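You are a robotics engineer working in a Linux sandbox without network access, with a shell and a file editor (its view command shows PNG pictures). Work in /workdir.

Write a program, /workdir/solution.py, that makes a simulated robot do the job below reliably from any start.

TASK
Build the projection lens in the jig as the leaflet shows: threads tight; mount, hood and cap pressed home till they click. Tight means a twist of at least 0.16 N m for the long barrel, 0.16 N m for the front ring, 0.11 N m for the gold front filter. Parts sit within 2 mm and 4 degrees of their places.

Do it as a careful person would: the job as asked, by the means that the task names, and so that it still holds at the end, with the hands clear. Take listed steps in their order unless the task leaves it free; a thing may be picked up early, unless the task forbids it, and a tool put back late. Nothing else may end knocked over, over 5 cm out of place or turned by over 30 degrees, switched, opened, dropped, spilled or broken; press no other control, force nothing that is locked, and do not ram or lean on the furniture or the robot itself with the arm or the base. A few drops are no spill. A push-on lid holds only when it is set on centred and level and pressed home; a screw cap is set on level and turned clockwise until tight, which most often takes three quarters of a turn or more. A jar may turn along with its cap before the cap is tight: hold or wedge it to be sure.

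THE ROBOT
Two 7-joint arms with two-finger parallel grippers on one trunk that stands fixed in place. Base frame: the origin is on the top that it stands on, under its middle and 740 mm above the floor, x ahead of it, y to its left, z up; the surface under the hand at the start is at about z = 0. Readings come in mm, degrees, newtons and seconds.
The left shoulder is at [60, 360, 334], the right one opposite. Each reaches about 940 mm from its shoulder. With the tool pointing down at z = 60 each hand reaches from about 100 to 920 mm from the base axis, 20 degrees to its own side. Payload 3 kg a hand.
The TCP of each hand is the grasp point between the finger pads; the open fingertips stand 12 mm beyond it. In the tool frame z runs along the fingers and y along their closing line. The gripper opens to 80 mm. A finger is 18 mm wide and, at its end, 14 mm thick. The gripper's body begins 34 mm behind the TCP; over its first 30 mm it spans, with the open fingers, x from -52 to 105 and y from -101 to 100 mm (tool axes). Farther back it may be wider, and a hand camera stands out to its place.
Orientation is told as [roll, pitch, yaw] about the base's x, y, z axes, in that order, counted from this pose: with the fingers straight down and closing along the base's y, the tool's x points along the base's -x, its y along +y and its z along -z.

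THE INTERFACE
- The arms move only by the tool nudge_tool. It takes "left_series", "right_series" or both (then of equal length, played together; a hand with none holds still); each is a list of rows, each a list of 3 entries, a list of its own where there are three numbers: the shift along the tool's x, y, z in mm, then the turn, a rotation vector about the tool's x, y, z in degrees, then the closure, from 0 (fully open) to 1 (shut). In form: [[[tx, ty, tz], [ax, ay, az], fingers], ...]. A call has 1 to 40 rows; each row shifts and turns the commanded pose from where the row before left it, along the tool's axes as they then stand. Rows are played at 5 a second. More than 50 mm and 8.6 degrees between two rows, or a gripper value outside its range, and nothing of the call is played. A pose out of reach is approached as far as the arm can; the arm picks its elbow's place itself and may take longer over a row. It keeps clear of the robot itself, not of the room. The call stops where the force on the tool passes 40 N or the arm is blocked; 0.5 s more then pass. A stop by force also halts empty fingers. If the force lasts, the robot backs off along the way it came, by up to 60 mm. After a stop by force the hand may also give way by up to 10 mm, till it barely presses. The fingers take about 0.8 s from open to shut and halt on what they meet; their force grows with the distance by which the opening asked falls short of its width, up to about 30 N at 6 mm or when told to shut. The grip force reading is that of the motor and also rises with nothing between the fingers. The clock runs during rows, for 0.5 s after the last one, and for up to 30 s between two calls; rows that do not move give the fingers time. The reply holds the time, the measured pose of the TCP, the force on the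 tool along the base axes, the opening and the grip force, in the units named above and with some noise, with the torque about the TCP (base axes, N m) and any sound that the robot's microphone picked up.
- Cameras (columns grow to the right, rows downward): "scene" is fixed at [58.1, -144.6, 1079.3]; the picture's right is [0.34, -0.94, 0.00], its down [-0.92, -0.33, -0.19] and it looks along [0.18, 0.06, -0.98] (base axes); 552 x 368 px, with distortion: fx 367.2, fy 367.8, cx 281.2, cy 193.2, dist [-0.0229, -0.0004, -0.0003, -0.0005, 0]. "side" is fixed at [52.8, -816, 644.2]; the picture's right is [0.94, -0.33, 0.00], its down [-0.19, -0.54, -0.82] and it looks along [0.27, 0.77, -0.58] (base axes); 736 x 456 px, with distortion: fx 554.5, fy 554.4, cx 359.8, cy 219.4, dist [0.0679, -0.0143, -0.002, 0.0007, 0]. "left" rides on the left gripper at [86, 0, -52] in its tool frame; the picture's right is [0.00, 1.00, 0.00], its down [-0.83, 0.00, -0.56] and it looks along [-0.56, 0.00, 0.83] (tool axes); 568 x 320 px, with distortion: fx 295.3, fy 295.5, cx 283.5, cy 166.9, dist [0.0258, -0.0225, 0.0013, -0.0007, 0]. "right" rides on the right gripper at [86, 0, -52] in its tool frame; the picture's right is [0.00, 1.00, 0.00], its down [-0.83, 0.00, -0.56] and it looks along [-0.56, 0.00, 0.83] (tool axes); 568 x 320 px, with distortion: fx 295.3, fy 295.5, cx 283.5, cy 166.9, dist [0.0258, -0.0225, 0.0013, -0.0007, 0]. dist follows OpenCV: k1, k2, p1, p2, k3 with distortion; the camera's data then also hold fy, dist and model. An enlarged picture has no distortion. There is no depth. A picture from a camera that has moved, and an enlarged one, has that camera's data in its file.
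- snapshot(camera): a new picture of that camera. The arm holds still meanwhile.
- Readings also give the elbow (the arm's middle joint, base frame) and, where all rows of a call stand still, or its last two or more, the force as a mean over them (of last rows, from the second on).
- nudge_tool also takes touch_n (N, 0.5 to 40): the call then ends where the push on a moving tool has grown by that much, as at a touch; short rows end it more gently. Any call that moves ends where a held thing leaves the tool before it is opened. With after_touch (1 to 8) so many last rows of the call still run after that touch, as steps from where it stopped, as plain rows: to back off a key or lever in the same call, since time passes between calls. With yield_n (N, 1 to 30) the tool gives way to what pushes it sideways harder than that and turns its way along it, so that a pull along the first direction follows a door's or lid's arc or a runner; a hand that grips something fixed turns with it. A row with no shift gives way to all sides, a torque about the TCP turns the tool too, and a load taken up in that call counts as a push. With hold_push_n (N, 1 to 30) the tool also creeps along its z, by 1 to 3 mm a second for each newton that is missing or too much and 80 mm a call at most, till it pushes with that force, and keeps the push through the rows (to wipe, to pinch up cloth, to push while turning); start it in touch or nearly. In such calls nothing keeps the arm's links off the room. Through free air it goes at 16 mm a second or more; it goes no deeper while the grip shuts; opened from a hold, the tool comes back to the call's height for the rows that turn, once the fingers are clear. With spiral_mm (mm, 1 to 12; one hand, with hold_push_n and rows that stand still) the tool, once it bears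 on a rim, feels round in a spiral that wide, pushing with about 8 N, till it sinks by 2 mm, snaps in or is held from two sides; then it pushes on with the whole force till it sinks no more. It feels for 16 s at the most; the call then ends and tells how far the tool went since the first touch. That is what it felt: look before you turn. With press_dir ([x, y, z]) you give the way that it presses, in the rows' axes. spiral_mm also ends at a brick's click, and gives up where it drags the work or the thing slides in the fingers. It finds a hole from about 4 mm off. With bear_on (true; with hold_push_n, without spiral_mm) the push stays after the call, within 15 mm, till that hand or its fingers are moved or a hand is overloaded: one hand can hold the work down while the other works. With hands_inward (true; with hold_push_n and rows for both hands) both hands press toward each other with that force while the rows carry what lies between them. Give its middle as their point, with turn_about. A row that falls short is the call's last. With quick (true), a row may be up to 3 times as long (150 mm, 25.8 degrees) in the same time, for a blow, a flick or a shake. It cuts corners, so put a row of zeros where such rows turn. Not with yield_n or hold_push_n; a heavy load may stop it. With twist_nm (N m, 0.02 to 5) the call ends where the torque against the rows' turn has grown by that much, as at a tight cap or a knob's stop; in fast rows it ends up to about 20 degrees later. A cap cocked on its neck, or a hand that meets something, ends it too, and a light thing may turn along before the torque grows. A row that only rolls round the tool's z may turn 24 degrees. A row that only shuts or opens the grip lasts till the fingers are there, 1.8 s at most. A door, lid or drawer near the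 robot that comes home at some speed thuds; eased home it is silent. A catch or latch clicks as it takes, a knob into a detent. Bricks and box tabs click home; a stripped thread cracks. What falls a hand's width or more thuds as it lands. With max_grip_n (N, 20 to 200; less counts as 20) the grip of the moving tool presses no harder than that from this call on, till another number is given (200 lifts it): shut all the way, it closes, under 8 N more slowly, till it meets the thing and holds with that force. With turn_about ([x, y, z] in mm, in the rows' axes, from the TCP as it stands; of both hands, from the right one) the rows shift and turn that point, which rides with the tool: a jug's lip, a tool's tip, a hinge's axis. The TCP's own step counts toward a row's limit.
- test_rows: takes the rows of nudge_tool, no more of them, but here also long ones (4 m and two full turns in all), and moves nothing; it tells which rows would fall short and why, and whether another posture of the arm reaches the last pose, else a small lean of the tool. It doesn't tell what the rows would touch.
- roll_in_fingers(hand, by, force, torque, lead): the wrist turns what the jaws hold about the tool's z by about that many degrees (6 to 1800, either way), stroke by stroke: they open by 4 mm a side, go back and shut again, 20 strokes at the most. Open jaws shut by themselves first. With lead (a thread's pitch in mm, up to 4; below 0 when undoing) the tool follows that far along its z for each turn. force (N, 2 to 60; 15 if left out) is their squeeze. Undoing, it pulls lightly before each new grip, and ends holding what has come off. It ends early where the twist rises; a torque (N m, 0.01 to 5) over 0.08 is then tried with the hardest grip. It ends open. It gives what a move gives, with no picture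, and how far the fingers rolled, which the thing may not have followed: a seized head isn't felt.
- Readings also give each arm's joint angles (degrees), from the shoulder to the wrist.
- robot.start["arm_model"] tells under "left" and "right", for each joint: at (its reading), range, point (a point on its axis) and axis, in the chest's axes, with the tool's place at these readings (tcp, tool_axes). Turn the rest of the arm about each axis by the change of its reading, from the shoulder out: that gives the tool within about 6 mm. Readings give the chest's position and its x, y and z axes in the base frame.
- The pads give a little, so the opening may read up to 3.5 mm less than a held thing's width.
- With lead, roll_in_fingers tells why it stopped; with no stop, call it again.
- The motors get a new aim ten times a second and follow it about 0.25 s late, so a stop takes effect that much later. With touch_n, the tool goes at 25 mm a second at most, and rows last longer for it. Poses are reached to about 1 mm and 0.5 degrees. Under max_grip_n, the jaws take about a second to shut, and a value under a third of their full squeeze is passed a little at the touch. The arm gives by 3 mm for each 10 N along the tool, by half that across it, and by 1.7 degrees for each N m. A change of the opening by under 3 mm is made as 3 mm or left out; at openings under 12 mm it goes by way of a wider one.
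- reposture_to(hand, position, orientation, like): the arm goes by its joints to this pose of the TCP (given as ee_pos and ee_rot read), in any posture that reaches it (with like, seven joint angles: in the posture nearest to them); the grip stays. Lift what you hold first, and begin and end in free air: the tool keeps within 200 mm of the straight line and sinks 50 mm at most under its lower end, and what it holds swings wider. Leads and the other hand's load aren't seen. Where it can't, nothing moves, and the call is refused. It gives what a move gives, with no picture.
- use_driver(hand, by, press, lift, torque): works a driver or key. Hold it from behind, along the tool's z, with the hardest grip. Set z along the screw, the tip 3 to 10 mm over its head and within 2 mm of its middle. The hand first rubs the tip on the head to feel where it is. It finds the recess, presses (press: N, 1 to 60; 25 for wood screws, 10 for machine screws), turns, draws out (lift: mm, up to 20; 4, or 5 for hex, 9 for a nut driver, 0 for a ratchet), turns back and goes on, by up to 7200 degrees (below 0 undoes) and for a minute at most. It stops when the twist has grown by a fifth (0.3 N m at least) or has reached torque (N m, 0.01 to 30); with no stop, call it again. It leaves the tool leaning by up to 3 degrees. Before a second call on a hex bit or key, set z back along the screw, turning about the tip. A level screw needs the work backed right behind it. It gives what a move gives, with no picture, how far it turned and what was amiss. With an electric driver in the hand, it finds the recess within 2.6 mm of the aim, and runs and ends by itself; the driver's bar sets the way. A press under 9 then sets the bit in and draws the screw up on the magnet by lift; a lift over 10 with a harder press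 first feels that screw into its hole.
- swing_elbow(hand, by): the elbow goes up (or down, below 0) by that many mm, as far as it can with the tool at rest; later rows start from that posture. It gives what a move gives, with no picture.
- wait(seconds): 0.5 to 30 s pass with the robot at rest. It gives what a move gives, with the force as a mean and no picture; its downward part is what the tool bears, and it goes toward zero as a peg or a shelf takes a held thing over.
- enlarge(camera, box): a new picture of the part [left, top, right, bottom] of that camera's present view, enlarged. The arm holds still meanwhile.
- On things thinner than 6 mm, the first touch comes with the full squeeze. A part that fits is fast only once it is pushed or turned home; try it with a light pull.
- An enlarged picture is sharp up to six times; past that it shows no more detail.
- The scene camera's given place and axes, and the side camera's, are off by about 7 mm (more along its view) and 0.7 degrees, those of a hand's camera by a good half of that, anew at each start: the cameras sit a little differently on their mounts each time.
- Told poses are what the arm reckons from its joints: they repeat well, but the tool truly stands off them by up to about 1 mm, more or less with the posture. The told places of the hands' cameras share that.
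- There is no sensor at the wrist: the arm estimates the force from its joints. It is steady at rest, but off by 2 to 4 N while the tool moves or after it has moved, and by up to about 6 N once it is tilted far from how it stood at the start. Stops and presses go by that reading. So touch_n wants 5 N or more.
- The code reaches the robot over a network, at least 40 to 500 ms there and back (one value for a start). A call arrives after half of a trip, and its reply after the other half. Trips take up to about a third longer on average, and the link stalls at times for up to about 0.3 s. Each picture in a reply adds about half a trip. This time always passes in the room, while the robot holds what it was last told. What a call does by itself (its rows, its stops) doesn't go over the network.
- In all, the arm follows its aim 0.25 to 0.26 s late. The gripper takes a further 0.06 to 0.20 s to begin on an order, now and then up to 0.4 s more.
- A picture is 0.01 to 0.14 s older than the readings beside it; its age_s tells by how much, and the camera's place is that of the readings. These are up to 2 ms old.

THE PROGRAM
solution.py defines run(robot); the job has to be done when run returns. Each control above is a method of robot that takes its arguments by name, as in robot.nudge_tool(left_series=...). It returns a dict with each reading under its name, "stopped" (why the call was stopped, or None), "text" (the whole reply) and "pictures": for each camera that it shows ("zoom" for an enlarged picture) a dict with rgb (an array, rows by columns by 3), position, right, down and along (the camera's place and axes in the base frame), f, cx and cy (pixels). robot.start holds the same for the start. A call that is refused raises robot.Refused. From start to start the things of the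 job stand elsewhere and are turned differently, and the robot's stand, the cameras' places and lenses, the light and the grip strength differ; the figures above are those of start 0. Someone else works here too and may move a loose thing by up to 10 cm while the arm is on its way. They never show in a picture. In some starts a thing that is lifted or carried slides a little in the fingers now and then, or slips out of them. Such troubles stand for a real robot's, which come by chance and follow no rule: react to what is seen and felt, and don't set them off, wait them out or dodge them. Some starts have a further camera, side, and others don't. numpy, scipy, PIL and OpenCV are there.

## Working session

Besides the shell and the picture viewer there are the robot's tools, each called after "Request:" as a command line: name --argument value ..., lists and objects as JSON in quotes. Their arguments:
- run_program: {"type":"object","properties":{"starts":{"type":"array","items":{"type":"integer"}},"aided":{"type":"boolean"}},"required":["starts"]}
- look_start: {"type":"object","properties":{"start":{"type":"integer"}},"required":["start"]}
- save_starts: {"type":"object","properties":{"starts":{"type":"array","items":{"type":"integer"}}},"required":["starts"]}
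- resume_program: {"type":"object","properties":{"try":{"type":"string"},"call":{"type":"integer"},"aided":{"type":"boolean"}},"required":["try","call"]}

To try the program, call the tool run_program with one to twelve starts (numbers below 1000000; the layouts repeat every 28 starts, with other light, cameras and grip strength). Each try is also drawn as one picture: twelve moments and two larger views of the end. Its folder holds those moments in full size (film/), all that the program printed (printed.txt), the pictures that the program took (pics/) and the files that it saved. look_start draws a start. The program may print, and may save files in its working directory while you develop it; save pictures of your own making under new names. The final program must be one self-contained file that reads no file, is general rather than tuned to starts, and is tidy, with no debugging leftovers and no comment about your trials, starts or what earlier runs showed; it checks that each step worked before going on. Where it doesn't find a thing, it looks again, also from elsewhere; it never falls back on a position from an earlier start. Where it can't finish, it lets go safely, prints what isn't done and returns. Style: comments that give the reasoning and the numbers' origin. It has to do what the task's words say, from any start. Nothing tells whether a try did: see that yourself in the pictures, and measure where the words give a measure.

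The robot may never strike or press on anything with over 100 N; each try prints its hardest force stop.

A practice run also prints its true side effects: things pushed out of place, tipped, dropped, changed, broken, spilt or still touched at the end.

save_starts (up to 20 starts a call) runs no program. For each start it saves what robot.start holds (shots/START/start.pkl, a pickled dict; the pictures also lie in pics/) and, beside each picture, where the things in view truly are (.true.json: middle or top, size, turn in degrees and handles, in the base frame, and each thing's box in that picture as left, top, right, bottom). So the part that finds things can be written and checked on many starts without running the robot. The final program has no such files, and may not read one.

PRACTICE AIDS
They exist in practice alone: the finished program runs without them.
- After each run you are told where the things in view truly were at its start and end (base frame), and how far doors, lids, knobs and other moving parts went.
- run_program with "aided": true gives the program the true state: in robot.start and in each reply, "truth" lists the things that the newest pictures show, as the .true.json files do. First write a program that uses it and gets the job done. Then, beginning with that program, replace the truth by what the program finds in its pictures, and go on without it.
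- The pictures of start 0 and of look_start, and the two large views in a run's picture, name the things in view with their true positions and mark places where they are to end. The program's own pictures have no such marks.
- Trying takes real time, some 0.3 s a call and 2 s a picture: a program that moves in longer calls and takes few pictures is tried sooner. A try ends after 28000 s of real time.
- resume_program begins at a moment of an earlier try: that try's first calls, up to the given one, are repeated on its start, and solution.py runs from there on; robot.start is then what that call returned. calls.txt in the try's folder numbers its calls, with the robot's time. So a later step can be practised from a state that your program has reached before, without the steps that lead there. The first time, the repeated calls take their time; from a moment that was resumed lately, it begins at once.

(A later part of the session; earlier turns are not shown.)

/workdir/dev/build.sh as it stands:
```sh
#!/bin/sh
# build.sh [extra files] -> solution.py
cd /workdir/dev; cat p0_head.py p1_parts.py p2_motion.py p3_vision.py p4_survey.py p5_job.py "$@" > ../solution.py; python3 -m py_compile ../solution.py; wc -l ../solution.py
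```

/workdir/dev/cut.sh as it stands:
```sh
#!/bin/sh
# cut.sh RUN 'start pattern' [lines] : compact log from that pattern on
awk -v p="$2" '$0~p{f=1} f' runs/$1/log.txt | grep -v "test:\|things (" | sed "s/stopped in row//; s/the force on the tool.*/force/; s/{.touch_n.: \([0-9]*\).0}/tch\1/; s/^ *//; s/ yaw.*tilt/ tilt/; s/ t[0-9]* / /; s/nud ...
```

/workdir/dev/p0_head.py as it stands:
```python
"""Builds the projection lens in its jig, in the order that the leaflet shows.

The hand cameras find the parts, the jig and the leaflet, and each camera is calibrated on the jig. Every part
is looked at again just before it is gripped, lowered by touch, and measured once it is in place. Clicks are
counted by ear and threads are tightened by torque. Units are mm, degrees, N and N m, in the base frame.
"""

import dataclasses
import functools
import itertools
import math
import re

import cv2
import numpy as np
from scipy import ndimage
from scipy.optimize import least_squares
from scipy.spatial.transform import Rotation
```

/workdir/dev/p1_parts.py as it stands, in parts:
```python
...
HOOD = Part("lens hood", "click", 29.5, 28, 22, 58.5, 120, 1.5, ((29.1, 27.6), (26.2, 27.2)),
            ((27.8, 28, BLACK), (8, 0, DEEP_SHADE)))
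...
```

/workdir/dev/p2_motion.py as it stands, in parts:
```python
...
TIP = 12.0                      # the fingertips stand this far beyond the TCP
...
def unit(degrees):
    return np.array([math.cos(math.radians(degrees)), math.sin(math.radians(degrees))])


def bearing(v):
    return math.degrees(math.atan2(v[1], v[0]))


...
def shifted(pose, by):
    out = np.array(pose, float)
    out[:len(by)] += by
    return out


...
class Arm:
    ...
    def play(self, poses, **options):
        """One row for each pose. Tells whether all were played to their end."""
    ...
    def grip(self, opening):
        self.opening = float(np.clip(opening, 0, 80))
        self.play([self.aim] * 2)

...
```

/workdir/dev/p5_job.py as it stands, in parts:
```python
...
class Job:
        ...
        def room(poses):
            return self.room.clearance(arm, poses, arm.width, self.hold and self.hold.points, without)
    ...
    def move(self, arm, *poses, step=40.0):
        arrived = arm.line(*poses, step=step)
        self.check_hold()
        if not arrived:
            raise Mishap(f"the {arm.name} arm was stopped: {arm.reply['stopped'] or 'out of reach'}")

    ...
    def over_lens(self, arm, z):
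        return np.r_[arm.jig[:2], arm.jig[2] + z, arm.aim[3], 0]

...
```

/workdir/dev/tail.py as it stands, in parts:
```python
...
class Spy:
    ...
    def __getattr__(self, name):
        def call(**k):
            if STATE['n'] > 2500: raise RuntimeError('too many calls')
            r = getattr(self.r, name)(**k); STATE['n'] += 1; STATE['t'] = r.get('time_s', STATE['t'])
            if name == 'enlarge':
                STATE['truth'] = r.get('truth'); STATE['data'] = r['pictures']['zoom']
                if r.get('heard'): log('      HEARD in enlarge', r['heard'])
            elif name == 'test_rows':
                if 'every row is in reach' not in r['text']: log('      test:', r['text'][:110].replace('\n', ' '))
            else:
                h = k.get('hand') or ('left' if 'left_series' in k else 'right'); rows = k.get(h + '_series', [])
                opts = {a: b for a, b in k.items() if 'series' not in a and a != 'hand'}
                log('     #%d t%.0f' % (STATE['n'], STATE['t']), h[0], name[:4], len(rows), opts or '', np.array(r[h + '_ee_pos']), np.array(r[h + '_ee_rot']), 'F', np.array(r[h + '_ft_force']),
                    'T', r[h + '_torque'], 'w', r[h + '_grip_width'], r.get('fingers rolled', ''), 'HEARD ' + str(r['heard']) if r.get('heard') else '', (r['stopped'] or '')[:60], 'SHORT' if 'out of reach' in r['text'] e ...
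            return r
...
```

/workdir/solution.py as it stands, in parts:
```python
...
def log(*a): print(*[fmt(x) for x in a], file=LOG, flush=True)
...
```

```bash
cd /workdir; for r in 041_start110 043_start110 044_start117 045_start118 046_start118; do echo == $r; grep -n -A9 "def press" runs/$r/solution.py | grep -v '"""' | cut -c1-170 | head -9; done; head -c 600 runs/044_start117/calls.txt; grep -c "" runs/044_start117/calls.txt
```

```text
== 041_start110
1113:    def press(self, arm, start, limit):
1115-        clicks, idle = self.robot.clicks, arm.force[2]
1116-        # Under load the arm yields outward too, by about an eighth of what it yields upward.
1117-        way = np.r_[-0.12 * unit(bearing(start[:2] - arm.base)), -1]
1118-        for depth in np.arange(1.3, 20, 1.3):
1119-            if not arm.play([shifted(start, depth * way)]) or self.robot.clicks > clicks or arm.force[2] - idle > limit:
1120-                break
1121-        self.move(arm, shifted(start, [0, 0, min(0.0, arm.at[2] - start[2])]), step=4)
1122-
== 043_start110
1116:    def press(self, arm, start, limit):
1118-        clicks, idle = self.robot.clicks, arm.force[2]
1119-        # Under load the arm yields outward too, by about an eighth of what it yields upward.
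1120-        way = np.r_[-0.12 * unit(bearing(start[:2] - arm.base)), -1]
1121-        for depth in np.arange(1.3, 20, 1.3):
1122-            if not arm.play([shifted(start, depth * way)]) or self.robot.clicks > clicks or arm.force[2] - idle > limit:
1123-                break
1124-        self.move(arm, shifted(start, [0, 0, min(0.0, arm.at[2] - start[2])]), step=4)
1125-
== 044_start117
1120:    def press(self, arm, start, limit):
1122-        clicks, idle = self.robot.clicks, arm.force[2]
1123-        # Under load the arm yields outward too, by about an eighth of what it yields upward.
1124-        way = np.r_[-0.12 * unit(bearing(start[:2] - arm.base)), -1]
1125-        for depth in np.arange(1.3, 20, 1.3):
1126-            if not arm.play([shifted(start, depth * way)]) or self.robot.clicks > clicks or arm.force[2] - idle > limit:
1127-                break
1128-        self.move(arm, shifted(start, [0, 0, min(0.0, arm.at[2] - start[2])]), step=4)
1129-
== 045_start118
1144:    def press(self, arm, start, limit):
1146-        clicks, idle = self.robot.clicks, arm.force[2]
1147-        for depth in np.arange(1.3, 20, 1.3):
1148-            if not arm.play([shifted(start, [0, 0, -depth])]) or self.robot.clicks > clicks or arm.force[2] - idle > limit:
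1149-                break
1150-        self.move(arm, shifted(start, [0, 0, min(0.0, arm.at[2] - start[2])]), step=4)
1151-
1152-    def thumb(self, arm, part):
== 046_start118
1144:    def press(self, arm, start, limit):
1146-        clicks, idle = self.robot.clicks, arm.force[2]
1147-        for depth in np.arange(1.3, 20, 1.3):
1148-            if not arm.play([shifted(start, [0, 0, -depth])]) or self.robot.clicks > clicks or arm.force[2] - idle > limit:
1149-                break
1150-        self.move(arm, shifted(start, [0, 0, min(0.0, arm.at[2] - start[2])]), step=4)
1151-
1152-    def thumb(self, arm, part):
1 3.6 s nudge_tool
2 5.4 s nudge_tool
3 6.4 s nudge_tool
4 8.5 s nudge_tool
5 8.6 s enlarge
6 10.1 s nudge_tool
7 10.2 s enlarge
8 13.2 s nudge_tool
9 13.3 s enlarge
10 15.7 s nudge_tool
11 15.8 s enlarge
12 19.8 s nudge_tool
13 20.8 s nudge_tool
14 22.3 s nudge_tool
15 22.4 s enlarge
16 24.0 s nudge_tool
17 24.1 s enlarge
18 26.5 s nudge_tool
19 26.6 s enlarge
20 28.2 s nudge_tool
21 28.4 s enlarge
22 29.6 s test_rows
23 31.8 s nudge_tool
24 31.9 s enlarge
25 32.1 s test_rows
26 34.5 s nudge_tool
27 34.6 s enlarge
28 34.8 s test_rows
29 38.4 s nudge_tool
30 38.5 s enlarge
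31 38.6 s test_rows
868
```

```bash
cd /workdir; cat > dev/t19.py <<'E'
import re,glob,numpy as np
pat=re.compile(r'#(\d+) t\d+ ([lr]) nudg (\d+)\s+(?:\{.*?\})?\s*\[([^\]]*)\] \[([^\]]*)\] F \[([^\]]*)\] T \(([^)]*)\) w ([\d.]+)(.*)')
f=lambda s:np.array([float(x) for x in s.split(',')])
for run in sorted(glob.glob('runs/04[1-6]*')):
    try: L=open(run+'/log.txt').read().split('\n')
    except: continue
    comp=0.12 if 'way = np.r_' in open(run+'/solution.py').read() else 0
    seqs=[];cur=None
    for l in L:
        if l.startswith('> '):
            cur=[] if l.startswith('> thumb') else None
            if cur is not None: seqs.append((l,cur))
        m=pat.search(l)
        if m and cur is not None: cur.append((m[2],int(m[3]),f(m[4]),f(m[5]),f(m[6]),f(m[7]),m[9]))
    out={}
    for l,s in seqs:
        s1=[x for x in s if x[1]==1 and 'force' not in x[6]]
        if len(s1)<4: continue
        base=np.array([60,360 if s1[0][0]=='l' else -360]); r=s1[0][2][:2]-base; d=np.linalg.norm(r); r/=d; t=np.array([-r[1],r[0]])
        F=np.array([x[4] for x in s1]); 
        if F[:,2].max()<14: continue
        A=np.c_[F[:,2],np.ones(len(F))]
        a=np.linalg.lstsq(A,F[:,:2]@r,rcond=None)[0];b=np.linalg.lstsq(A,F[:,:2]@t,rcond=None)[0]
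        out.setdefault((s1[0][0],round(d),round(np.degrees(np.arctan2(r[1],r[0]))),round(s1[0][2][2],-1)),[]).append((a[0],b[0]))
    for k,v in out.items():
        v=np.array(v); print(run[5:],'comp',comp,k,len(v),'radial %.2f±%.2f tang %.2f±%.2f'%(v[:,0].mean(),v[:,0].std(),v[:,1].mean(),v[:,1].std()))
E
python3 dev/t19.py | sed 's/np.float64//'
```

```text
044_start116 comp 0.12 ('r', 476, 46, (50.0)) 1 radial -0.11±0.00 tang 0.02±0.00
044_start116 comp 0.12 ('r', 474, 46, (130.0)) 1 radial -0.26±0.00 tang 0.04±0.00
044_start116 comp 0.12 ('r', 475, 46, (130.0)) 6 radial -0.26±0.02 tang 0.04±0.01
044_start116 comp 0.12 ('r', 476, 46, (130.0)) 1 radial -0.27±0.00 tang 0.04±0.00
044_start117 comp 0.12 ('r', 407, 36, (50.0)) 1 radial -0.04±0.00 tang 0.01±0.00
044_start117 comp 0.12 ('r', 407, 36, (130.0)) 4 radial -0.19±0.02 tang 0.01±0.02
044_start117 comp 0.12 ('r', 407, 36, (140.0)) 2 radial -0.22±0.02 tang -0.02±0.00
044_start117 comp 0.12 ('r', 407, 36, (170.0)) 1 radial -0.05±0.00 tang 0.06±0.00
044_start117 comp 0.12 ('r', 406, 36, (170.0)) 1 radial -0.09±0.00 tang 0.03±0.00
044_start118 comp 0.12 ('r', 409, 36, (50.0)) 1 radial -0.13±0.00 tang -0.12±0.00
044_start119 comp 0.12 ('r', 473, 46, (50.0)) 1 radial -0.10±0.00 tang 0.03±0.00
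044_start119 comp 0.12 ('r', 473, 46, (130.0)) 4 radial -0.16±0.02 tang 0.04±0.01
044_start119 comp 0.12 ('r', 474, 46, (130.0)) 4 radial -0.17±0.01 tang 0.04±0.02
046_start118 comp 0 ('r', 407, 36, (40.0)) 1 radial -0.24±0.00 tang -0.04±0.00
046_start118 comp 0 ('r', 407, 36, (130.0)) 2 radial -0.30±0.00 tang -0.04±0.01
046_start118 comp 0 ('r', 408, 36, (160.0)) 4 radial -0.29±0.04 tang 0.05±0.02
046_start118 comp 0 ('r', 407, 36, (160.0)) 5 radial -0.27±0.03 tang 0.06±0.02
```

```bash
cd /workdir; cat > dev/t20.py <<'E'
import re,glob,numpy as np,sys
pat=re.compile(r'#(\d+) t\d+ ([lr]) nudg (\d+)\s+(?:\{.*?\})?\s*\[([^\]]*)\] \[([^\]]*)\] F \[([^\]]*)\] T \(([^)]*)\) w ([\d.]+)(.*)')
f=lambda s:np.array([float(x) for x in s.split(',')])
for run in sorted(glob.glob('runs/04[4-6]*')):
    try: L=open(run+'/log.txt').read().split('\n')
    except: continue
    seqs=[];cur=None
    for l in L:
        if l.startswith('> '):
            cur=[] if l.startswith('> lift_and') else None
            if cur is not None: seqs.append((l,cur))
        m=pat.search(l)
        if m and cur is not None: cur.append((m[2],int(m[3]),f(m[4]),f(m[5]),f(m[6]),f(m[7]),m[9]))
    for l,s in seqs[:14]:
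        base=np.array([60,360 if s[0][0]=='l' else -360]); p0=s[1][2]; F0=s[1][4]; r=p0[:2]-base; d=np.linalg.norm(r); r/=d; R=np.array([r,[-r[1],r[0]]])
        top=int(np.argmax([x[2][2] for x in s])); dn=[x for x in s[top+1:] if x[1]==1]
        z=np.array([x[2][2] for x in dn]); 
        if len(z)<4: continue
        k=1+int(np.argmin(np.diff(z)[1:]))
        a,b=dn[k],dn[k+1]
        g=lambda v:'%4.1f %4.1f'%tuple(R@v[:2])
        print(run[-3:],l[19:26],'%d yaw%4.0f'%(d,a[3][2]-np.degrees(np.arctan2(r[1],r[0]))),'lift %.1f'%(s[top][2][2]-p0[2]),'| first',g(dn[0][2]-p0),'| pre',g(a[2]-p0),'Fz %4.1f'%(a[4][2]-F0[2]),'| post',g(b[2]-p0),'dz %.1f'%(b[2][2]-a[2][2]),'F',g(b[4]-F0),'SNAP' if any('snap' in x[6] for x in s) else '', 'POP' if any('pop' in x[6] for x in s) else '')
E
python3 dev/t20.py
```

```text
116 long ba 474 yaw  -3 lift 3.5 | first -0.1 -0.1 | pre  0.4 -0.1 Fz 10.8 | post  0.3 -0.4 dz -0.9 F  0.2 -1.2 SNAP 
116 long ba 474 yaw  17 lift 3.3 | first -0.4  0.2 | pre  0.2  0.1 Fz 16.3 | post  0.8 -0.2 dz -0.2 F -3.5  2.3  
116 long ba 474 yaw  17 lift 3.5 | first  0.0  0.1 | pre  0.6 -0.2 Fz 17.4 | post  0.4 -0.3 dz -1.5 F -4.3  2.5  
116 long ba 474 yaw  18 lift 3.4 | first -0.1  0.3 | pre  0.1 -0.0 Fz 10.8 | post  0.3 -0.0 dz -0.2 F -1.8  2.1  
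116 long ba 475 yaw  17 lift 3.8 | first -0.5  0.2 | pre  0.4  0.1 Fz 17.4 | post  0.4 -0.0 dz -1.6 F -2.6  2.9  
116 long ba 474 yaw  18 lift 3.9 | first  0.1  0.5 | pre  0.1  0.2 Fz  8.1 | post  0.0  0.1 dz -0.1 F -0.8  1.3  
116 long ba 474 yaw  17 lift 3.3 | first -0.1  0.1 | pre  0.2  0.2 Fz 17.9 | post  0.2  0.5 dz -1.2 F  0.1 -1.1  
116 long ba 474 yaw  17 lift 3.3 | first  0.1 -0.4 | pre  0.6 -0.0 Fz 16.2 | post  0.6 -0.0 dz -0.1 F -4.0 -0.1  
116 long ba 474 yaw  17 lift 3.8 | first -0.2 -0.6 | pre -0.2 -0.5 Fz  1.0 | post -0.2 -0.5 dz -0.1 F -2.5  0.4  
117 long ba 407 yaw  44 lift 3.4 | first -0.2  0.2 | pre -0.4  0.3 Fz 12.9 | post  0.3 -0.1 dz -0.9 F  0.7 -2.9  
117 long ba 407 yaw  44 lift 3.1 | first -0.4  0.0 | pre -0.2  0.0 Fz 13.5 | post -0.0 -0.2 dz -1.1 F -2.2 -0.9 SNAP 
117 long ba 406 yaw  -3 lift 3.5 | first -0.0 -0.2 | pre  0.4 -0.3 Fz 13.5 | post  0.0 -0.5 dz -0.9 F -3.7 -1.1  
117 long ba 406 yaw  -3 lift 3.6 | first  0.1 -0.2 | pre  0.5 -0.1 Fz 13.9 | post  0.0  0.0 dz -1.2 F -4.3 -1.1  
117 long ba 407 yaw  -3 lift 3.3 | first  0.0 -0.1 | pre  0.2 -0.1 Fz 10.5 | post -0.2 -0.1 dz -0.9 F -4.2  2.9  
117 long ba 407 yaw  -3 lift 3.5 | first -0.1  0.1 | pre  0.0  0.4 Fz 10.4 | post -0.1 -0.0 dz -1.0 F -1.4 -0.1 SNAP 
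117 long ba 581 yaw -93 lift 3.7 | first -0.0 -0.2 | pre  0.3 -0.3 Fz 12.0 | post  0.8  0.2 dz -0.6 F -2.0 -2.6 SNAP 
117 front r 406 yaw  42 lift 4.1 | first -0.6  0.6 | pre  0.1  0.8 Fz 12.0 | post  0.4 -0.4 dz -1.2 F -0.9 -6.7  
117 front r 407 yaw  42 lift 3.5 | first  0.2 -0.2 | pre  0.1 -0.5 Fz 12.4 | post  0.4 -0.9 dz -0.9 F -0.1 -1.5  
117 front r 407 yaw  42 lift 3.7 | first -0.0 -0.2 | pre -0.2  0.1 Fz 10.1 | post -0.2  0.0 dz -0.6 F -1.0  0.3 SNAP 
117 gold fr 582 yaw -68 lift 3.4 | first -0.0  0.1 | pre -0.1  0.3 Fz  9.9 | post  0.3  0.1 dz -0.5 F  0.3  0.9 SNAP 
117 lens ho 407 yaw   2 lift 4.4 | first -0.7  0.7 | pre -0.4  1.0 Fz 13.8 | post -0.2  0.0 dz -0.8 F -0.9 -2.1  
117 lens ho 407 yaw   2 lift 4.2 | first -0.3  0.1 | pre  0.1  0.3 Fz 12.7 | post  0.0  0.2 dz -0.9 F -3.6  1.1 SNAP 
119 long ba 473 yaw  47 lift 3.3 | first -0.6  0.1 | pre -0.2 -0.1 Fz 17.7 | post  0.7 -0.6 dz -0.9 F -2.2 -1.4 SNAP 
119 long ba 473 yaw  -3 lift 3.4 | first -0.2 -0.2 | pre  0.3 -0.6 Fz 16.6 | post -0.2 -1.3 dz -0.8 F -1.6 -4.0  
119 long ba 473 yaw  -3 lift 4.3 | first  0.5 -0.1 | pre  0.1 -0.3 Fz 16.0 | post  0.2 -1.2 dz -1.1 F -4.1 -3.5  
119 long ba 474 yaw  -3 lift 3.4 | first -0.5  0.2 | pre -0.3  0.0 Fz 15.7 | post -0.3 -0.6 dz -0.9 F  0.0 -3.7  
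119 long ba 473 yaw  -3 lift 3.6 | first  0.2  0.2 | pre  0.3  0.1 Fz 11.3 | post -0.4 -1.1 dz -0.7 F  0.8 -2.1  
119 long ba 473 yaw  -3 lift 3.3 | first -0.1 -0.3 | pre  0.4 -0.1 Fz 14.4 | post -0.1 -0.9 dz -1.2 F -1.2 -2.7  
119 long ba 473 yaw  -3 lift 3.3 | first -0.1  0.1 | pre  0.5  0.2 Fz 14.6 | post -0.0 -1.1 dz -1.0 F -3.9  1.1  
119 long ba 473 yaw  -3 lift 4.4 | first -0.5  0.2 | pre  0.1  0.1 Fz 16.7 | post -0.5 -0.6 dz -0.6 F -0.9 -1.1  
119 long ba 473 yaw  -3 lift 3.5 | first  0.4  0.1 | pre  0.1  0.3 Fz 15.5 | post -0.5 -1.1 dz -0.9 F -1.8 -2.9  
118 front r 408 yaw  41 lift 4.6 | first -0.4 -0.3 | pre  0.5 -0.3 Fz 11.4 | post -0.0 -0.2 dz -0.8 F -1.7 -1.2  
118 front r 407 yaw  41 lift 3.5 | first  0.1  0.3 | pre  0.4  0.1 Fz  7.4 | post  0.6  0.6 dz -0.5 F -0.3  0.3  
118 front r 407 yaw  41 lift 3.2 | first -0.2  0.0 | pre  0.3  0.0 Fz 12.6 | post  0.0 -0.3 dz -0.8 F -4.0 -0.3 SNAP 
118 lens ho 407 yaw   2 lift 3.6 | first -0.1  0.4 | pre  0.6  0.0 Fz  9.3 | post -0.4  0.1 dz -0.9 F -2.7 -0.3  
118 lens ho 407 yaw   2 lift 3.3 | first -0.4 -0.5 | pre  0.5 -0.1 Fz  9.0 | post -0.4 -0.6 dz -0.9 F -5.1 -0.0  
118 lens ho 407 yaw   2 lift 3.9 | first -0.0  0.5 | pre  0.3  0.3 Fz  8.0 | post -0.1  0.1 dz -0.9 F -5.2  0.8  
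118 lens ho 407 yaw   2 lift 3.8 | first -0.8  0.4 | pre  0.7  0.4 Fz  7.8 | post -0.6  0.5 dz -1.0 F -5.0 -1.7  
118 lens ho 407 yaw   2 lift 3.8 | first  0.4  0.7 | pre  1.0  0.4 Fz 10.3 | post  0.4  0.3 dz -1.0 F -1.0 -1.2  
118 lens ho 407 yaw   2 lift 3.2 | first  0.5  0.3 | pre  0.8 -0.1 Fz  9.2 | post -0.2 -0.1 dz -1.0 F -5.1 -1.4  
118 lens ho 407 yaw   2 lift 3.4 | first  0.3  0.1 | pre  0.8  0.6 Fz 10.2 | post  0.3  0.0 dz -1.0 F -5.9 -1.5  
118 lens ho 407 yaw   2 lift 3.8 | first  0.2 -0.1 | pre  1.3  0.1 Fz  7.4 | post  0.1 -0.1 dz -1.0 F -0.5 -0.5  
```

```bash
cd /workdir; cat > dev/x_r0.py <<'E'

# ---- resume rig
def rig(robot, jig, name='right'):
    robot.start.setdefault('arm_model', {n: dict(point=[[60, 360 * s, 0]]) for n, s in (('left', 1), ('right', -1))})
    robot.start.setdefault('chest position', [0, 0, 334])
    spy_ = Spy(robot); job = Job(spy_)
    arm = job.arms[name == 'right']; job.working = arm
    for a in job.arms: a.jig = np.array(jig, float); a.opening = a.width
    job.room.jig = np.array(jig, float); job.room.table = np.array([[-50, -700], [850, 700.]]); job.room.leaflet = np.array([650., 0, 0, 0])
    job.room.tower = 150
    return job, arm
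def out(arm, p): return unit(bearing(p[:2] - arm.base))
def truth(arm, names=('square mount', 'lens hood', 'white cap')):
    r = arm.robot.snapshot(camera='scene')
    log('  TRUTH', [(t['name'], t['centre'], t['foot_top_z'], t.get('tilt')) for t in r.get('truth', []) if t['name'] in names])
def unlatch(job, arm):
    "in grip: lever the tower until the catch lets go"
    c, start = job.robot.clicks, arm.aim
    for d in (1.0, 2.0, 3.0):
        arm.play([shifted(start, d * np.r_[out(arm, start), 0])])
        if job.robot.clicks < c: break
    arm.play([start])
def lift(arm, mm):
    start, z = arm.aim, arm.at[2]
    for up in range(2, 9):
        arm.play([shifted(start, [0, 0, up])])
        if arm.at[2] - z > mm: break
    return start
E
cat > dev/x_r1.py <<'E'
def run(robot):
    try:
        job, arm = rig(robot, [389.6, -120.4, 0, -0.3]); job.robot.clicks = 1
        truth(arm)
        log('> hood press')
        part = HOOD; top = part.seat + 1.5 + part.height + TIP
        job.move(arm, job.over_lens(arm, top + 8)); arm.grip(42); job.move(arm, job.over_lens(arm, top + 1), step=5)
        start, f0 = arm.aim, arm.force; u = out(arm, start); c = job.robot.clicks
        for depth in np.arange(1.3, 14, 1.3):
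            load = max(0, depth - 1.5)
            arm.play([shifted(start, np.r_[-0.3 * load * u, -depth])])
            if 'snap' in str(arm.reply.get('heard')) or arm.force[2] > 28: break
        job.move(arm, start, step=4); job.move(arm, job.over_lens(arm, top + 8)); arm.grip(74)
        log('  clicks', job.robot.clicks)
        for i, mm in enumerate((3, 3, 3.8, 3.8, 2.2, 3)):
            log('> drop', mm)
            job.move(arm, job.over_lens(arm, 143), step=15); arm.grip(0)
            if job.robot.clicks == 2: unlatch(job, arm)
            lift(arm, mm); arm.grip(74)
            log('  clicks', job.robot.clicks)
        truth(arm)
    except Exception: log(traceback.format_exc()); print(traceback.format_exc()[-300:])
E
dev/build.sh tail.py x_r0.py x_r1.py
```

```text
1365 ../solution.py
```

Request:
resume_program --try "046_start118" --call 744 --aided true

```text
start 118: the program ran to its end; ended at 1262 s after 1 calls; force stops 0; side effects: none; picture: runs/047_start118/film.png
truly, at the start (base frame, mm): gold lens cell middle [244.0, 8.0, 8.0], turned 155.0 degrees; spacer ring middle [103.0, 158.0, 7.0], turned 28.0 degrees; red lens cell middle [436.0, 188.0, 8.0], turned 126.0 degrees; aperture stop middle [465.0, 43.0, 7.0], turned 97.0 degrees; green lens cell middle [506.0, 120.0, 8.0], turned 15.0 degrees; spacer ring middle [499.0, -80.0, 7.0], turned -110.0 degrees; blue lens cell middle [396.0, 85.0, 8.0], turned -2.0 degrees; aperture ring middle [489.0, -233.0, 8.0], turned -24.0 degrees; orange trim ring middle [466.0, -455.0, 6.0], turned 12.0 degrees; ribbed focus ring middle [183.0, -244.0, 22.0], turned 20.0 degrees; square lens mount middle [259.0, -99.0, 10.0], turned -20.0 degrees; long barrel middle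 [458.0, -359.0, 25.0], turned -153.0 degrees; front ring middle [319.0, -248.0, 10.0], turned -82.0 degrees; gold front filter middle [329.0, -331.0, 7.0], turned -124.0 degrees; lens hood middle [496.0, -538.0, 14.0], turned -4.0 degrees; white lens cap middle [349.0, -476.0, 8.0], turned 153.0 degrees
truly, at the end (base frame, mm): gold lens cell middle [390.0, -120.0, 34.0], turned 96.0 degrees; red lens cell middle [390.0, -120.0, 56.0], turned 73.0 degrees; aperture stop middle [390.0, -120.0, 67.0], turned 50.0 degrees; green lens cell middle [390.0, -120.0, 77.0], turned -67.0 degrees; spacer ring middle [390.0, -120.0, 45.0], turned -54.0 degrees; blue lens cell middle [390.0, -120.0, 99.0], turned -69.0 degrees; aperture ring middle [390.0, -120.0, 35.0], turned 6.0 degrees; orange trim ring middle [390.0, -120.0, 49.0], turned -18.0 degrees; ribbed focus ring middle [390.0, -120.0, 76.0], turned -1.0 degrees; square lens mount middle [390.0, -120.0, 20.0], turned -90.0 degrees; long barrel middle [390.0, -120.0, 65.0], turned -45.0 degrees; front ring middle [390.0, -120.0, 109.0], turned -127.0 degrees; gold front filter middle [390.0, -120.0, 123.0], turned -136.0 degrees; lens hood middle [390.0, -120.0, 135.0], turned 4.0 degrees; white lens cap middle [349.0, -476.0, 8.0], turned 153.0 degrees; lens leaflet middle [669.0, -120.0, 133.0], turned -90.0 degrees
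 (STATE['n'], STATE['t']), h[0], name[:4], len(rows), opts or '', np.array(r[h + '_ee_pos']), np.array(r[h + '_ee_rot']), 'F', np.array(r[h + '_ft_force']),
                                                                                                     ~^^^^^^^^^^^^^^^
KeyError: 'right_ee_pos'
```

```bash
cd /workdir; sed -i "s/            elif name == 'test_rows':/            elif name == 'snapshot': pass\n            elif name == 'test_rows':/" dev/tail.py; dev/build.sh tail.py x_r0.py x_r1.py
```

```text
1366 ../solution.py
```

Request:
resume_program --try "046_start118" --call 744 --aided true

```text
start 118: the program ran to its end; ended at 1333 s after 58 calls; force stops 0; side effects: none; picture: runs/048_start118/film.png
truly, at the start (base frame, mm): gold lens cell middle [244.0, 8.0, 8.0], turned 155.0 degrees; spacer ring middle [103.0, 158.0, 7.0], turned 28.0 degrees; red lens cell middle [436.0, 188.0, 8.0], turned 126.0 degrees; aperture stop middle [465.0, 43.0, 7.0], turned 97.0 degrees; green lens cell middle [506.0, 120.0, 8.0], turned 15.0 degrees; spacer ring middle [499.0, -80.0, 7.0], turned -110.0 degrees; blue lens cell middle [396.0, 85.0, 8.0], turned -2.0 degrees; aperture ring middle [489.0, -233.0, 8.0], turned -24.0 degrees; orange trim ring middle [466.0, -455.0, 6.0], turned 12.0 degrees; ribbed focus ring middle [183.0, -244.0, 22.0], turned 20.0 degrees; square lens mount middle [259.0, -99.0, 10.0], turned -20.0 degrees; long barrel middle [458.0, -359.0, 25.0], turned -153.0 degrees; front ring middle [319.0, -248.0, 10.0], turned -82.0 degrees; gold front filter middle [329.0, -331.0, 7.0], turned -124.0 degrees; lens hood middle [496.0, -538.0, 14.0], turned -4.0 degrees; white lens cap middle [349.0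, -476.0, 8.0], turned 153.0 degrees
truly, at the end (base frame, mm): aperture ring middle [390.0, -120.0, 36.0], turned 6.0 degrees; orange trim ring middle [390.0, -120.0, 50.0], turned -18.0 degrees; ribbed focus ring middle [389.0, -120.0, 77.0], turned 0.0 degrees; square lens mount middle [390.0, -120.0, 21.0], turned -90.0 degrees; long barrel middle [390.0, -120.0, 66.0], turned -45.0 degrees; front ring middle [390.0, -120.0, 110.0], turned -127.0 degrees; gold front filter middle [390.0, -120.0, 124.0], turned -135.0 degrees; lens hood middle [390.0, -120.0, 135.0], turned 4.0 degrees; white lens cap middle [349.0, -476.0, 8.0], turned 153.0 degrees; lens leaflet middle [669.0, -120.0, 133.0], turned -90.0 degrees
```

```bash
cd /workdir; dev/cut.sh 048_start118 '' 110 140 | sed 's/ T ([^)]*)//; s/ r [0-9]* / /; s/\] \[[^]]*\] F/] F/'
```

```text
TRUTH ((lens hood (390.00 -120.00 135.00) (121.00 149.00) 0))
> hood press
#2 [389.3 -119.4 169.5] F [-0.9 0.4 -0.9] w 74.10 
#3 [389.4 -119.5 169.6] F [-1.8 0.7 -1.1] w 42.00 
#4 [389.8 -121.0 162.5] F [-1.4 0.0 -1.0] w 42.00 
#5 [390.0 -121.1 161.2] F [-0.7 -1.3 -0.2] w 42.20 
#6 [390.1 -121.0 161.1] F [-1.2 -1.3 1.7] w 42.20 
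#7 [389.8 -121.0 160.9] F [-0.5 -0.5 7.2] w 42.20 
#8 [389.7 -121.1 160.8] F [-0.4 -0.4 10.1] w 42.20 
#9 [389.9 -121.0 160.7] F [-0.8 -0.3 13.0] w 42.20 
#10 [390.0 -121.2 159.8] F [-1.1 1.4 12.8] w 42.20 HEARD snap pop 
#11 [389.4 -121.0 162.0] F [-1.7 -0.2 -1.0] w 42.00 
#12 [389.5 -119.6 169.0] F [-0.2 0.0 -1.2] w 42.00 
#13 [389.6 -119.6 169.0] F [-0.1 -0.1 -1.3] w 74.10 
clicks 1
> drop 3
#14 [389.5 -120.6 142.8] F [0.3 -0.6 0.3] w 74.10 
#15 [389.6 -120.7 142.8] F [0.4 -0.6 0.0] w 57.50 
#16 [389.2 -120.8 143.0] F [0.1 -0.3 -6.4] w 57.50 
#17 [389.2 -120.8 144.4] F [-0.5 -0.4 -7.3] w 57.50 
#18 [389.2 -120.7 144.4] F [-0.5 -0.5 -7.4] w 57.50 
#19 [389.7 -121.2 146.4] F [-0.9 0.0 -5.7] w 57.50 
#20 [389.7 -121.3 146.8] F [0.3 0.6 -0.4] w 73.50 
clicks 1
> drop 3
#21 [389.7 -120.5 143.0] F [0.0 -1.1 -1.3] w 73.50 
#22 [389.7 -120.6 143.0] F [0.1 -1.2 -1.3] w 58.20 
#23 [389.2 -120.8 143.4] F [0.2 -0.5 -6.3] w 58.20 
#24 [389.1 -120.8 144.1] F [0.6 -0.5 -6.1] w 58.20 
#25 [389.4 -121.2 145.6] F [0.7 -0.3 -6.1] w 58.20 
#26 [389.2 -121.1 146.0] F [0.0 0.3 -6.7] w 58.20 
#27 [388.9 -121.0 147.4] F [0.3 -0.5 -7.3] w 58.20 
#28 [389.0 -121.3 147.8] F [0.5 0.7 -0.2] w 74.10 
clicks 1
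> drop 3.80
#29 [389.3 -120.7 143.2] F [0.0 0.6 -1.0] w 74.10 
#30 [389.4 -120.7 143.1] F [0.4 0.0 -0.4] w 58.20 
#31 [389.0 -120.8 143.4] F [-1.0 -0.2 -7.2] w 58.20 
#32 [389.2 -120.8 144.2] F [-0.9 0.3 -7.0] w 58.20 
#33 [389.9 -121.2 145.6] F [0.0 0.8 -7.5] w 58.20 
#34 [389.7 -121.3 146.0] F [0.4 1.0 -7.0] w 58.20 
#35 [389.5 -121.2 147.5] F [0.4 -0.4 -7.6] w 58.00 
#36 [389.6 -121.5 147.9] F [0.7 -0.1 -2.1] w 73.90 
clicks 1
> drop 3.80
#37 [389.7 -120.3 143.0] F [0.1 0.2 -2.1] w 73.90 
#38 [389.7 -120.3 143.0] F [0.1 0.1 -1.9] w 58.20 
#39 [389.3 -120.5 143.2] F [1.4 0.1 -8.5] w 58.20 
#40 [389.6 -120.7 144.1] F [0.8 0.5 -7.5] w 58.20 
#41 [389.3 -120.6 145.5] F [-0.7 0.2 -8.6] w 58.20 
#42 [389.1 -120.6 145.9] F [-1.2 0.1 -8.3] w 58.20 
#43 [389.9 -121.1 147.4] F [-1.6 0.0 -8.2] w 58.20 
#44 [390.1 -121.3 147.4] F [-0.8 -0.2 -1.7] w 74.10 
clicks 1
> drop 2.20
#45 [389.8 -120.5 143.0] F [0.3 0.3 -0.9] w 74.10 
#46 [389.8 -120.5 143.0] F [0.3 0.5 -0.9] w 57.50 
#47 [389.3 -120.7 143.3] F [0.7 0.7 -7.0] w 57.50 
#48 [389.4 -120.7 144.8] F [0.1 0.5 -7.9] w 57.50 
#49 [389.3 -120.8 145.3] F [-0.1 0.3 -7.8] w 57.50 
#50 [389.2 -120.8 144.1] F [-0.2 1.1 -1.2] w 73.50 
clicks 1
> drop 3
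#51 [389.5 -120.6 143.0] F [-0.1 1.5 -0.3] w 73.50 
#52 [389.5 -120.6 143.1] F [-0.1 1.3 -0.2] w 58.20 
#53 [389.1 -120.8 143.3] F [0.6 1.7 -6.3] w 58.20 
#54 [389.5 -120.9 145.0] F [-1.5 0.4 -7.4] w 58.20 
#55 [389.4 -120.8 144.9] F [-1.1 0.5 -6.7] w 58.20 
#56 [389.0 -120.9 146.8] F [-0.9 -0.4 -6.2] w 58.20 
#57 [389.1 -121.1 146.7] F [-1.4 0.0 -0.1] w 74.10 
clicks 1
TRUTH ((lens hood (390.00 -120.00 135.00) (121.00 149.00) 0))
```

```bash
cd /workdir; cat >> dev/x_r0.py <<'E'
def hood_on(job, arm):
    part = HOOD; top = part.seat + 1.5 + part.height + TIP
    job.move(arm, job.over_lens(arm, top + 8)); arm.grip(42); job.move(arm, job.over_lens(arm, top + 1), step=5)
    start = arm.aim; u = out(arm, start)
    for depth in np.arange(1.3, 14, 1.3):
        arm.play([shifted(start, np.r_[-0.3 * max(0, depth - 1.5) * u, -depth])])
        if 'snap' in str(arm.reply.get('heard')) or arm.force[2] > 28: break
    print('hood', arm.reply.get('heard'), arm.force)
    job.move(arm, start, step=4); job.move(arm, job.over_lens(arm, top + 8)); arm.grip(74)
def report(tag, arm, p0, f0, seq, job):
    u = out(arm, p0); R = np.array([u, [-u[1], u[0]]]); z = np.array([s[0][2] for s in seq]); k = int(np.argmin(np.diff(z))) if len(z) > 1 else -1
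    a, b = seq[k], seq[k + 1]; g = lambda v: '%4.1f %4.1f' % tuple(R @ v[:2])
    print(tag, 'pre', g(a[0] - p0), 'Fz %4.1f' % (a[1][2] - f0[2]), '| post', g(b[0] - p0), 'dz %.1f' % (b[0][2] - a[0][2]), 'F', g(b[1] - f0), 'drot', np.round(b[2] - a[2], 1), '|', ' '.join(str(s[3]) for s in seq if s[3]), '=', job.robot.clicks)
def state(arm): return arm.at, arm.force, np.array(arm.reply[arm.name + '_ee_rot']), arm.reply.get('heard')
def regrip(job, arm, z=143, want=2):
    job.move(arm, job.over_lens(arm, z), step=15); arm.grip(0)
    if job.robot.clicks == want:
        unlatch(job, arm); arm.grip(74)
        if job.robot.clicks == want: print('  self snap or no pop'); return regrip(job, arm, z, want)
        job.move(arm, job.over_lens(arm, z), step=15); arm.grip(0)
E
cat > dev/x_r1.py <<'E'
def run(robot):
    try:
        job, arm = rig(robot, [389.6, -120.4, 0, -0.3]); job.robot.clicks = 1
        hood_on(job, arm)
        for kind in 'ABC' * 5:
            log('> variant', kind)
            regrip(job, arm); p0, f0 = arm.at, arm.force; u = out(arm, p0)
            start = lift(arm, 3); seq = []; c = job.robot.clicks
            if kind == 'C':
                arm.play([shifted(start, [0, 0, 1.5])]); arm.grip(74)
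                job.move(arm, job.over_lens(arm, 170)); arm.grip(42); job.move(arm, job.over_lens(arm, 162.3), step=5)
                start, p0, f0 = shifted(arm.aim, [0, 0, -2.5]), arm.at, arm.force
            fix = np.zeros(2)
            for depth in np.arange(0, 9, 1.2):
                arm.play([shifted(start, np.r_[fix - 0.3 * depth * u, 1.3 - depth])]); seq.append(state(arm))
                if job.robot.clicks > c or (len(seq) > 2 and seq[1][0][2] - arm.at[2] > 1.0): break
                if kind == 'B': fix -= 0.6 * (arm.at - p0)[:2]
            arm.play([start, start]); seq[-1] = seq[-1][:3] + ((seq[-1][3] or '') + ' ' + (arm.reply.get('heard') or ''),)
            if kind == 'C': job.move(arm, job.over_lens(arm, 170))
            arm.grip(74)
            report(kind, arm, p0, f0, seq, job)
    except Exception: log(traceback.format_exc()); print(traceback.format_exc()[-300:])
E
dev/build.sh tail.py x_r0.py x_r1.py
```

```text
1386 ../solution.py
```

Request:
resume_program --try "046_start118" --call 744

```text
start 118: the program ran to its end; ended at 1616 s after 296 calls; force stops 0; side effects: none; picture: runs/049_start118/film.png
truly, at the start (base frame, mm): gold lens cell middle [244.0, 8.0, 8.0], turned 155.0 degrees; spacer ring middle [103.0, 158.0, 7.0], turned 28.0 degrees; red lens cell middle [436.0, 188.0, 8.0], turned 126.0 degrees; aperture stop middle [465.0, 43.0, 7.0], turned 97.0 degrees; green lens cell middle [506.0, 120.0, 8.0], turned 15.0 degrees; spacer ring middle [499.0, -80.0, 7.0], turned -110.0 degrees; blue lens cell middle [396.0, 85.0, 8.0], turned -2.0 degrees; aperture ring middle [489.0, -233.0, 8.0], turned -24.0 degrees; orange trim ring middle [466.0, -455.0, 6.0], turned 12.0 degrees; ribbed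 focus ring middle [183.0, -244.0, 22.0], turned 20.0 degrees; square lens mount middle [259.0, -99.0, 10.0], turned -20.0 degrees; long barrel middle [458.0, -359.0, 25.0], turned -153.0 degrees; front ring middle [319.0, -248.0, 10.0], turned -82.0 degrees; gold front filter middle [329.0, -331.0, 7.0], turned -124.0 degrees; lens hood middle [496.0, -538.0, 14.0], turned -4.0 degrees; white lens cap middle [349.0, -476.0, 8.0], turned 153.0 degrees
truly, at the end (base frame, mm): aperture ring middle [390.0, -120.0, 35.0], turned 6.0 degrees; orange trim ring middle [390.0, -120.0, 49.0], turned -18.0 degrees; ribbed focus ring middle [390.0, -119.0, 76.0], turned -1.0 degrees; square lens mount middle [390.0, -120.0, 20.0], turned -90.0 degrees; long barrel middle [390.0, -120.0, 65.0], turned -45.0 degrees; front ring middle [390.0, -120.0, 109.0], turned -127.0 degrees; gold front filter middle [390.0, -120.0, 123.0], turned -136.0 degrees; lens hood middle [390.0, -120.0, 134.0], turned 4.0 degrees; white lens cap middle [349.0, -476.0, 8.0], turned 153.0 degrees; lens leaflet middle [669.0, -120.0, 133.0], turned -90.0 degrees
hood snap [-1.1  1.1 14.7]
A pre -0.2 -0.7 Fz  8.9 | post -0.4 -0.1 dz -0.9 F  0.6  1.2 drot [-0.1 -0.1  0.1] | snap  = 2
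B pre -0.1 -0.1 Fz 11.8 | post -0.3  0.3 dz -0.7 F  0.7 -0.7 drot [0. 0. 0.] | snap  = 2
C pre -0.6 -0.5 Fz  8.2 | post -1.2 -0.3 dz -1.1 F -1.3  0.3 drot [-0.1  0.   0. ] |   = 1
A pre -0.2 -0.3 Fz 10.7 | post  0.2 -0.0 dz -0.9 F  0.9 -0.9 drot [ 0.  -0.1  0. ] | snap  = 2
B pre -0.2  0.1 Fz  9.7 | post -0.1  0.2 dz -0.4 F -1.1  2.2 drot [0.  0.1 0. ] | snap  = 2
C pre -0.3  0.3 Fz  8.7 | post -0.6  0.3 dz -0.5 F  0.8 -0.2 drot [0. 0. 0.] |   = 1
A pre -0.3 -0.1 Fz 10.3 | post -0.2  0.3 dz -1.0 F  0.2  0.3 drot [0.1 0.  0.1] | snap  = 2
B pre  0.2  0.1 Fz  8.7 | post  0.2  0.2 dz -1.1 F  0.3  0.9 drot [ 0.1 -0.1  0. ] | snap  = 2
C pre -0.5 -0.0 Fz  8.4 | post -0.9 -0.5 dz -0.9 F -2.0  0.8 drot [0. 0. 0.] |   = 1
A pre -0.1  0.1 Fz 10.2 | post  0.1  0.0 dz -0.8 F  2.2  1.0 drot [0. 0. 0.] | snap  = 2
B pre -0.2  0.1 Fz 10.8 | post -0.2  0.2 dz -0.9 F  0.5  1.1 drot [0.1 0.  0. ] | snap  = 2
C pre -0.2 -0.7 Fz  8.2 | post -0.8 -0.8 dz -1.1 F  0.2 -0.7 drot [-0.1  0.   0. ] |   = 1
A pre  0.1  0.0 Fz  9.0 | post -0.3  0.3 dz -1.2 F  1.7 -0.5 drot [0. 0. 0.] | snap  = 2
B pre -0.1  0.1 Fz  6.9 | post -0.1  0.1 dz -0.7 F -0.4 -1.1 drot [0. 0. 0.] | snap  = 2
C pre -0.3 -0.4 Fz  9.9 | post -0.6 -0.3 dz -1.2 F -0.5  0.5 drot [0. 0. 0.] |   = 1
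```

```bash
cd /workdir; cat runs/049_start118/printed.txt | head -40
```

```text
hood snap [-1.1  1.1 14.7]
A pre -0.2 -0.7 Fz  8.9 | post -0.4 -0.1 dz -0.9 F  0.6  1.2 drot [-0.1 -0.1  0.1] | snap  = 2
B pre -0.1 -0.1 Fz 11.8 | post -0.3  0.3 dz -0.7 F  0.7 -0.7 drot [0. 0. 0.] | snap  = 2
C pre -0.6 -0.5 Fz  8.2 | post -1.2 -0.3 dz -1.1 F -1.3  0.3 drot [-0.1  0.   0. ] |   = 1
A pre -0.2 -0.3 Fz 10.7 | post  0.2 -0.0 dz -0.9 F  0.9 -0.9 drot [ 0.  -0.1  0. ] | snap  = 2
B pre -0.2  0.1 Fz  9.7 | post -0.1  0.2 dz -0.4 F -1.1  2.2 drot [0.  0.1 0. ] | snap  = 2
C pre -0.3  0.3 Fz  8.7 | post -0.6  0.3 dz -0.5 F  0.8 -0.2 drot [0. 0. 0.] |   = 1
A pre -0.3 -0.1 Fz 10.3 | post -0.2  0.3 dz -1.0 F  0.2  0.3 drot [0.1 0.  0.1] | snap  = 2
B pre  0.2  0.1 Fz  8.7 | post  0.2  0.2 dz -1.1 F  0.3  0.9 drot [ 0.1 -0.1  0. ] | snap  = 2
C pre -0.5 -0.0 Fz  8.4 | post -0.9 -0.5 dz -0.9 F -2.0  0.8 drot [0. 0. 0.] |   = 1
A pre -0.1  0.1 Fz 10.2 | post  0.1  0.0 dz -0.8 F  2.2  1.0 drot [0. 0. 0.] | snap  = 2
B pre -0.2  0.1 Fz 10.8 | post -0.2  0.2 dz -0.9 F  0.5  1.1 drot [0.1 0.  0. ] | snap  = 2
C pre -0.2 -0.7 Fz  8.2 | post -0.8 -0.8 dz -1.1 F  0.2 -0.7 drot [-0.1  0.   0. ] |   = 1
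A pre  0.1  0.0 Fz  9.0 | post -0.3  0.3 dz -1.2 F  1.7 -0.5 drot [0. 0. 0.] | snap  = 2
B pre -0.1  0.1 Fz  6.9 | post -0.1  0.1 dz -0.7 F -0.4 -1.1 drot [0. 0. 0.] | snap  = 2
C pre -0.3 -0.4 Fz  9.9 | post -0.6 -0.3 dz -1.2 F -0.5  0.5 drot [0. 0. 0.] |   = 1
```

```bash
cd /workdir; grep -B2 "HEARD pop" runs/049_start118/log.txt | sed 's/ T ([^)]*)//; s/ t[0-9]* r nudg//; s/\] \[[^]]*\] F/] F/; s/, / /g; s/^ *//' | grep -v "^--" | paste - - - | cut -c1-220; awk '/variant C/{n++} n==1' runs/049_start118/log.txt | head -24 | tail -15 | sed 's/ t[0-9]* r nudg//; s/, / /g; s/^ *//'
```

```text
#13 3  [389.7 -120.6 143.2] F [0.4 -0.1 -2.0] w 74.10    	#14 2  [389.7 -120.6 143.3] F [0.3 0.1 -1.7] w 57.50    	#15 1  [390.3 -120.3 143.3] F [-2.7 -1.6 -0.8] w 57.50  HEARD pop  
#32 2  [389.6 -120.6 143.2] F [-1.7 0.7 -1.6] w 57.50    	#33 1  [389.6 -120.6 143.2] F [-1.7 0.6 -1.6] w 57.50    	#34 1  [390.6 -119.9 143.4] F [-2.1 -0.6 -0.1] w 57.50  HEARD pop  
#52 2  [389.4 -120.5 143.0] F [0.1 -0.8 0.8] w 57.50    	#53 1  [389.5 -120.3 143.0] F [-1.5 -2.8 1.7] w 57.50    	#54 1  [390.7 -120.0 143.1] F [-3.3 -2.2 2.3] w 57.50  HEARD pop  
#91 2  [389.7 -120.5 142.9] F [-0.9 -0.1 -0.6] w 57.50    	#92 1  [390.0 -120.7 143.0] F [-4.0 0.7 0.4] w 57.50    	#93 1  [390.7 -120.5 142.7] F [-3.9 -1.6 0.4] w 57.50  HEARD pop  
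#111 2  [389.3 -120.7 142.9] F [-1.3 -0.4 -0.9] w 73.50    	#112 2  [389.3 -120.7 142.9] F [-1.2 -0.6 -0.9] w 57.50    	#113 1  [390.2 -120.5 142.8] F [-3.1 -2.2 0.3] w 57.50  HEARD pop  
#149 2  [389.5 -120.7 143.3] F [-1.4 -0.6 -2.0] w 73.50    	#150 2  [389.5 -120.7 143.3] F [-1.4 -0.6 -1.9] w 57.50    	#151 1  [390.0 -120.5 143.3] F [-1.4 -3.0 -1.5] w 57.50  HEARD pop  
#167 2  [389.6 -120.4 143.1] F [-0.1 0.3 -0.1] w 73.50    	#168 2  [389.6 -120.4 143.0] F [0.0 0.1 -0.1] w 57.50    	#169 1  [390.5 -120.4 143.3] F [-2.3 0.2 -0.4] w 57.50  HEARD pop  
> variant B	#205 2  [389.5 -120.6 143.3] F [-0.4 1.8 -2.0] w 73.50    	#206 2  [389.7 -120.6 143.2] F [-0.4 -0.6 -2.0] w 57.50  HEARD pop  
#219 2  [389.6 -120.6 143.2] F [-0.4 0.1 -1.8] w 57.50    	#220 1  [389.6 -120.6 143.2] F [-0.4 0.1 -1.8] w 57.50    	#221 1  [390.1 -120.0 143.1] F [-2.7 -1.4 -1.6] w 57.50  HEARD pop  
#256 2  [389.1 -120.9 143.2] F [0.2 1.0 -1.2] w 73.50    	#257 2  [389.5 -120.6 143.2] F [-0.9 1.5 -2.7] w 57.50    	#258 1  [390.3 -120.4 143.4] F [-3.2 -0.9 -1.1] w 57.50  HEARD pop  
#273 2  [389.9 -120.5 143.3] F [-1.6 0.3 -0.6] w 73.50    	#274 2  [389.7 -120.5 142.2] F [-0.3 0.9 -0.3] w 58.20    	#275 1  [390.6 -119.9 142.3] F [-1.4 -1.1 -0.8] w 58.20  HEARD pop  
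#59 1  [389.2 -120.6 143.3] [0.1 0.0 38.0] F [-0.5 0.4 -5.0] T (-0.16 -0.17 0.11) w 57.50    
#60 1  [389.6 -120.7 144.7] [0.1 0.0 38.0] F [-1.6 -0.9 -6.1] T (0.02 -0.18 0.14) w 57.50    
#61 1  [389.5 -120.8 145.4] [0.1 0.0 38.0] F [-1.5 -0.5 -6.4] T (-0.02 -0.17 0.09) w 57.50    
#62 1  [389.0 -120.8 146.2] [0.1 0.0 38.0] F [-1.5 -0.5 -6.8] T (-0.09 -0.14 0.05) w 57.50    
#63 1  [388.8 -120.8 147.5] [0.0 0.0 38.0] F [-1.5 -1.3 -7.0] T (-0.01 -0.16 0.11) w 57.50    
#64 1  [389.3 -120.3 144.2] [0.1 0.0 38.0] F [0.2 0.2 -0.7] T (-0.19 0.09 0.18) w 57.50    
#65 2  [389.2 -120.3 144.2] [0.0 -0.1 38.0] F [0.4 0.5 -0.3] T (-0.15 0.08 0.19) w 73.50    
#66 2  [389.2 -120.0 170.0] [0.1 -0.1 38.0] F [-0.5 1.6 -0.1] T (-0.42 -0.01 0.13) w 73.50    
#67 2  [389.3 -120.1 170.0] [0.0 -0.1 38.0] F [-0.5 1.6 -0.1] T (-0.41 -0.03 0.14) w 41.60    
#68 3  [389.5 -120.3 162.6] [0.1 0.0 38.0] F [-1.1 1.5 -0.5] T (-0.33 -0.14 0.23) w 41.60    
#69 1  [389.8 -120.3 161.2] [0.0 -0.1 38.0] F [-0.3 2.0 -1.0] T (-0.37 -0.06 0.22) w 41.60    
#70 1  [389.5 -120.8 161.0] [0.1 -0.1 38.0] F [-0.5 1.9 2.1] T (-0.29 -0.03 0.18) w 41.60    
#71 1  [389.3 -120.9 161.0] [0.1 -0.1 38.0] F [-0.6 0.2 5.2] T (-0.22 -0.12 0.25) w 41.60    
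#72 1  [389.3 -121.1 160.9] [0.0 0.1 38.0] F [0.7 1.3 7.7] T (-0.17 0.09 0.13) w 41.60    
#73 1  [388.7 -121.2 159.8] [-0.1 0.1 38.0] F [-2.3 1.0 8.0] T (-0.24 -0.14 0.19) w 41.60    
```

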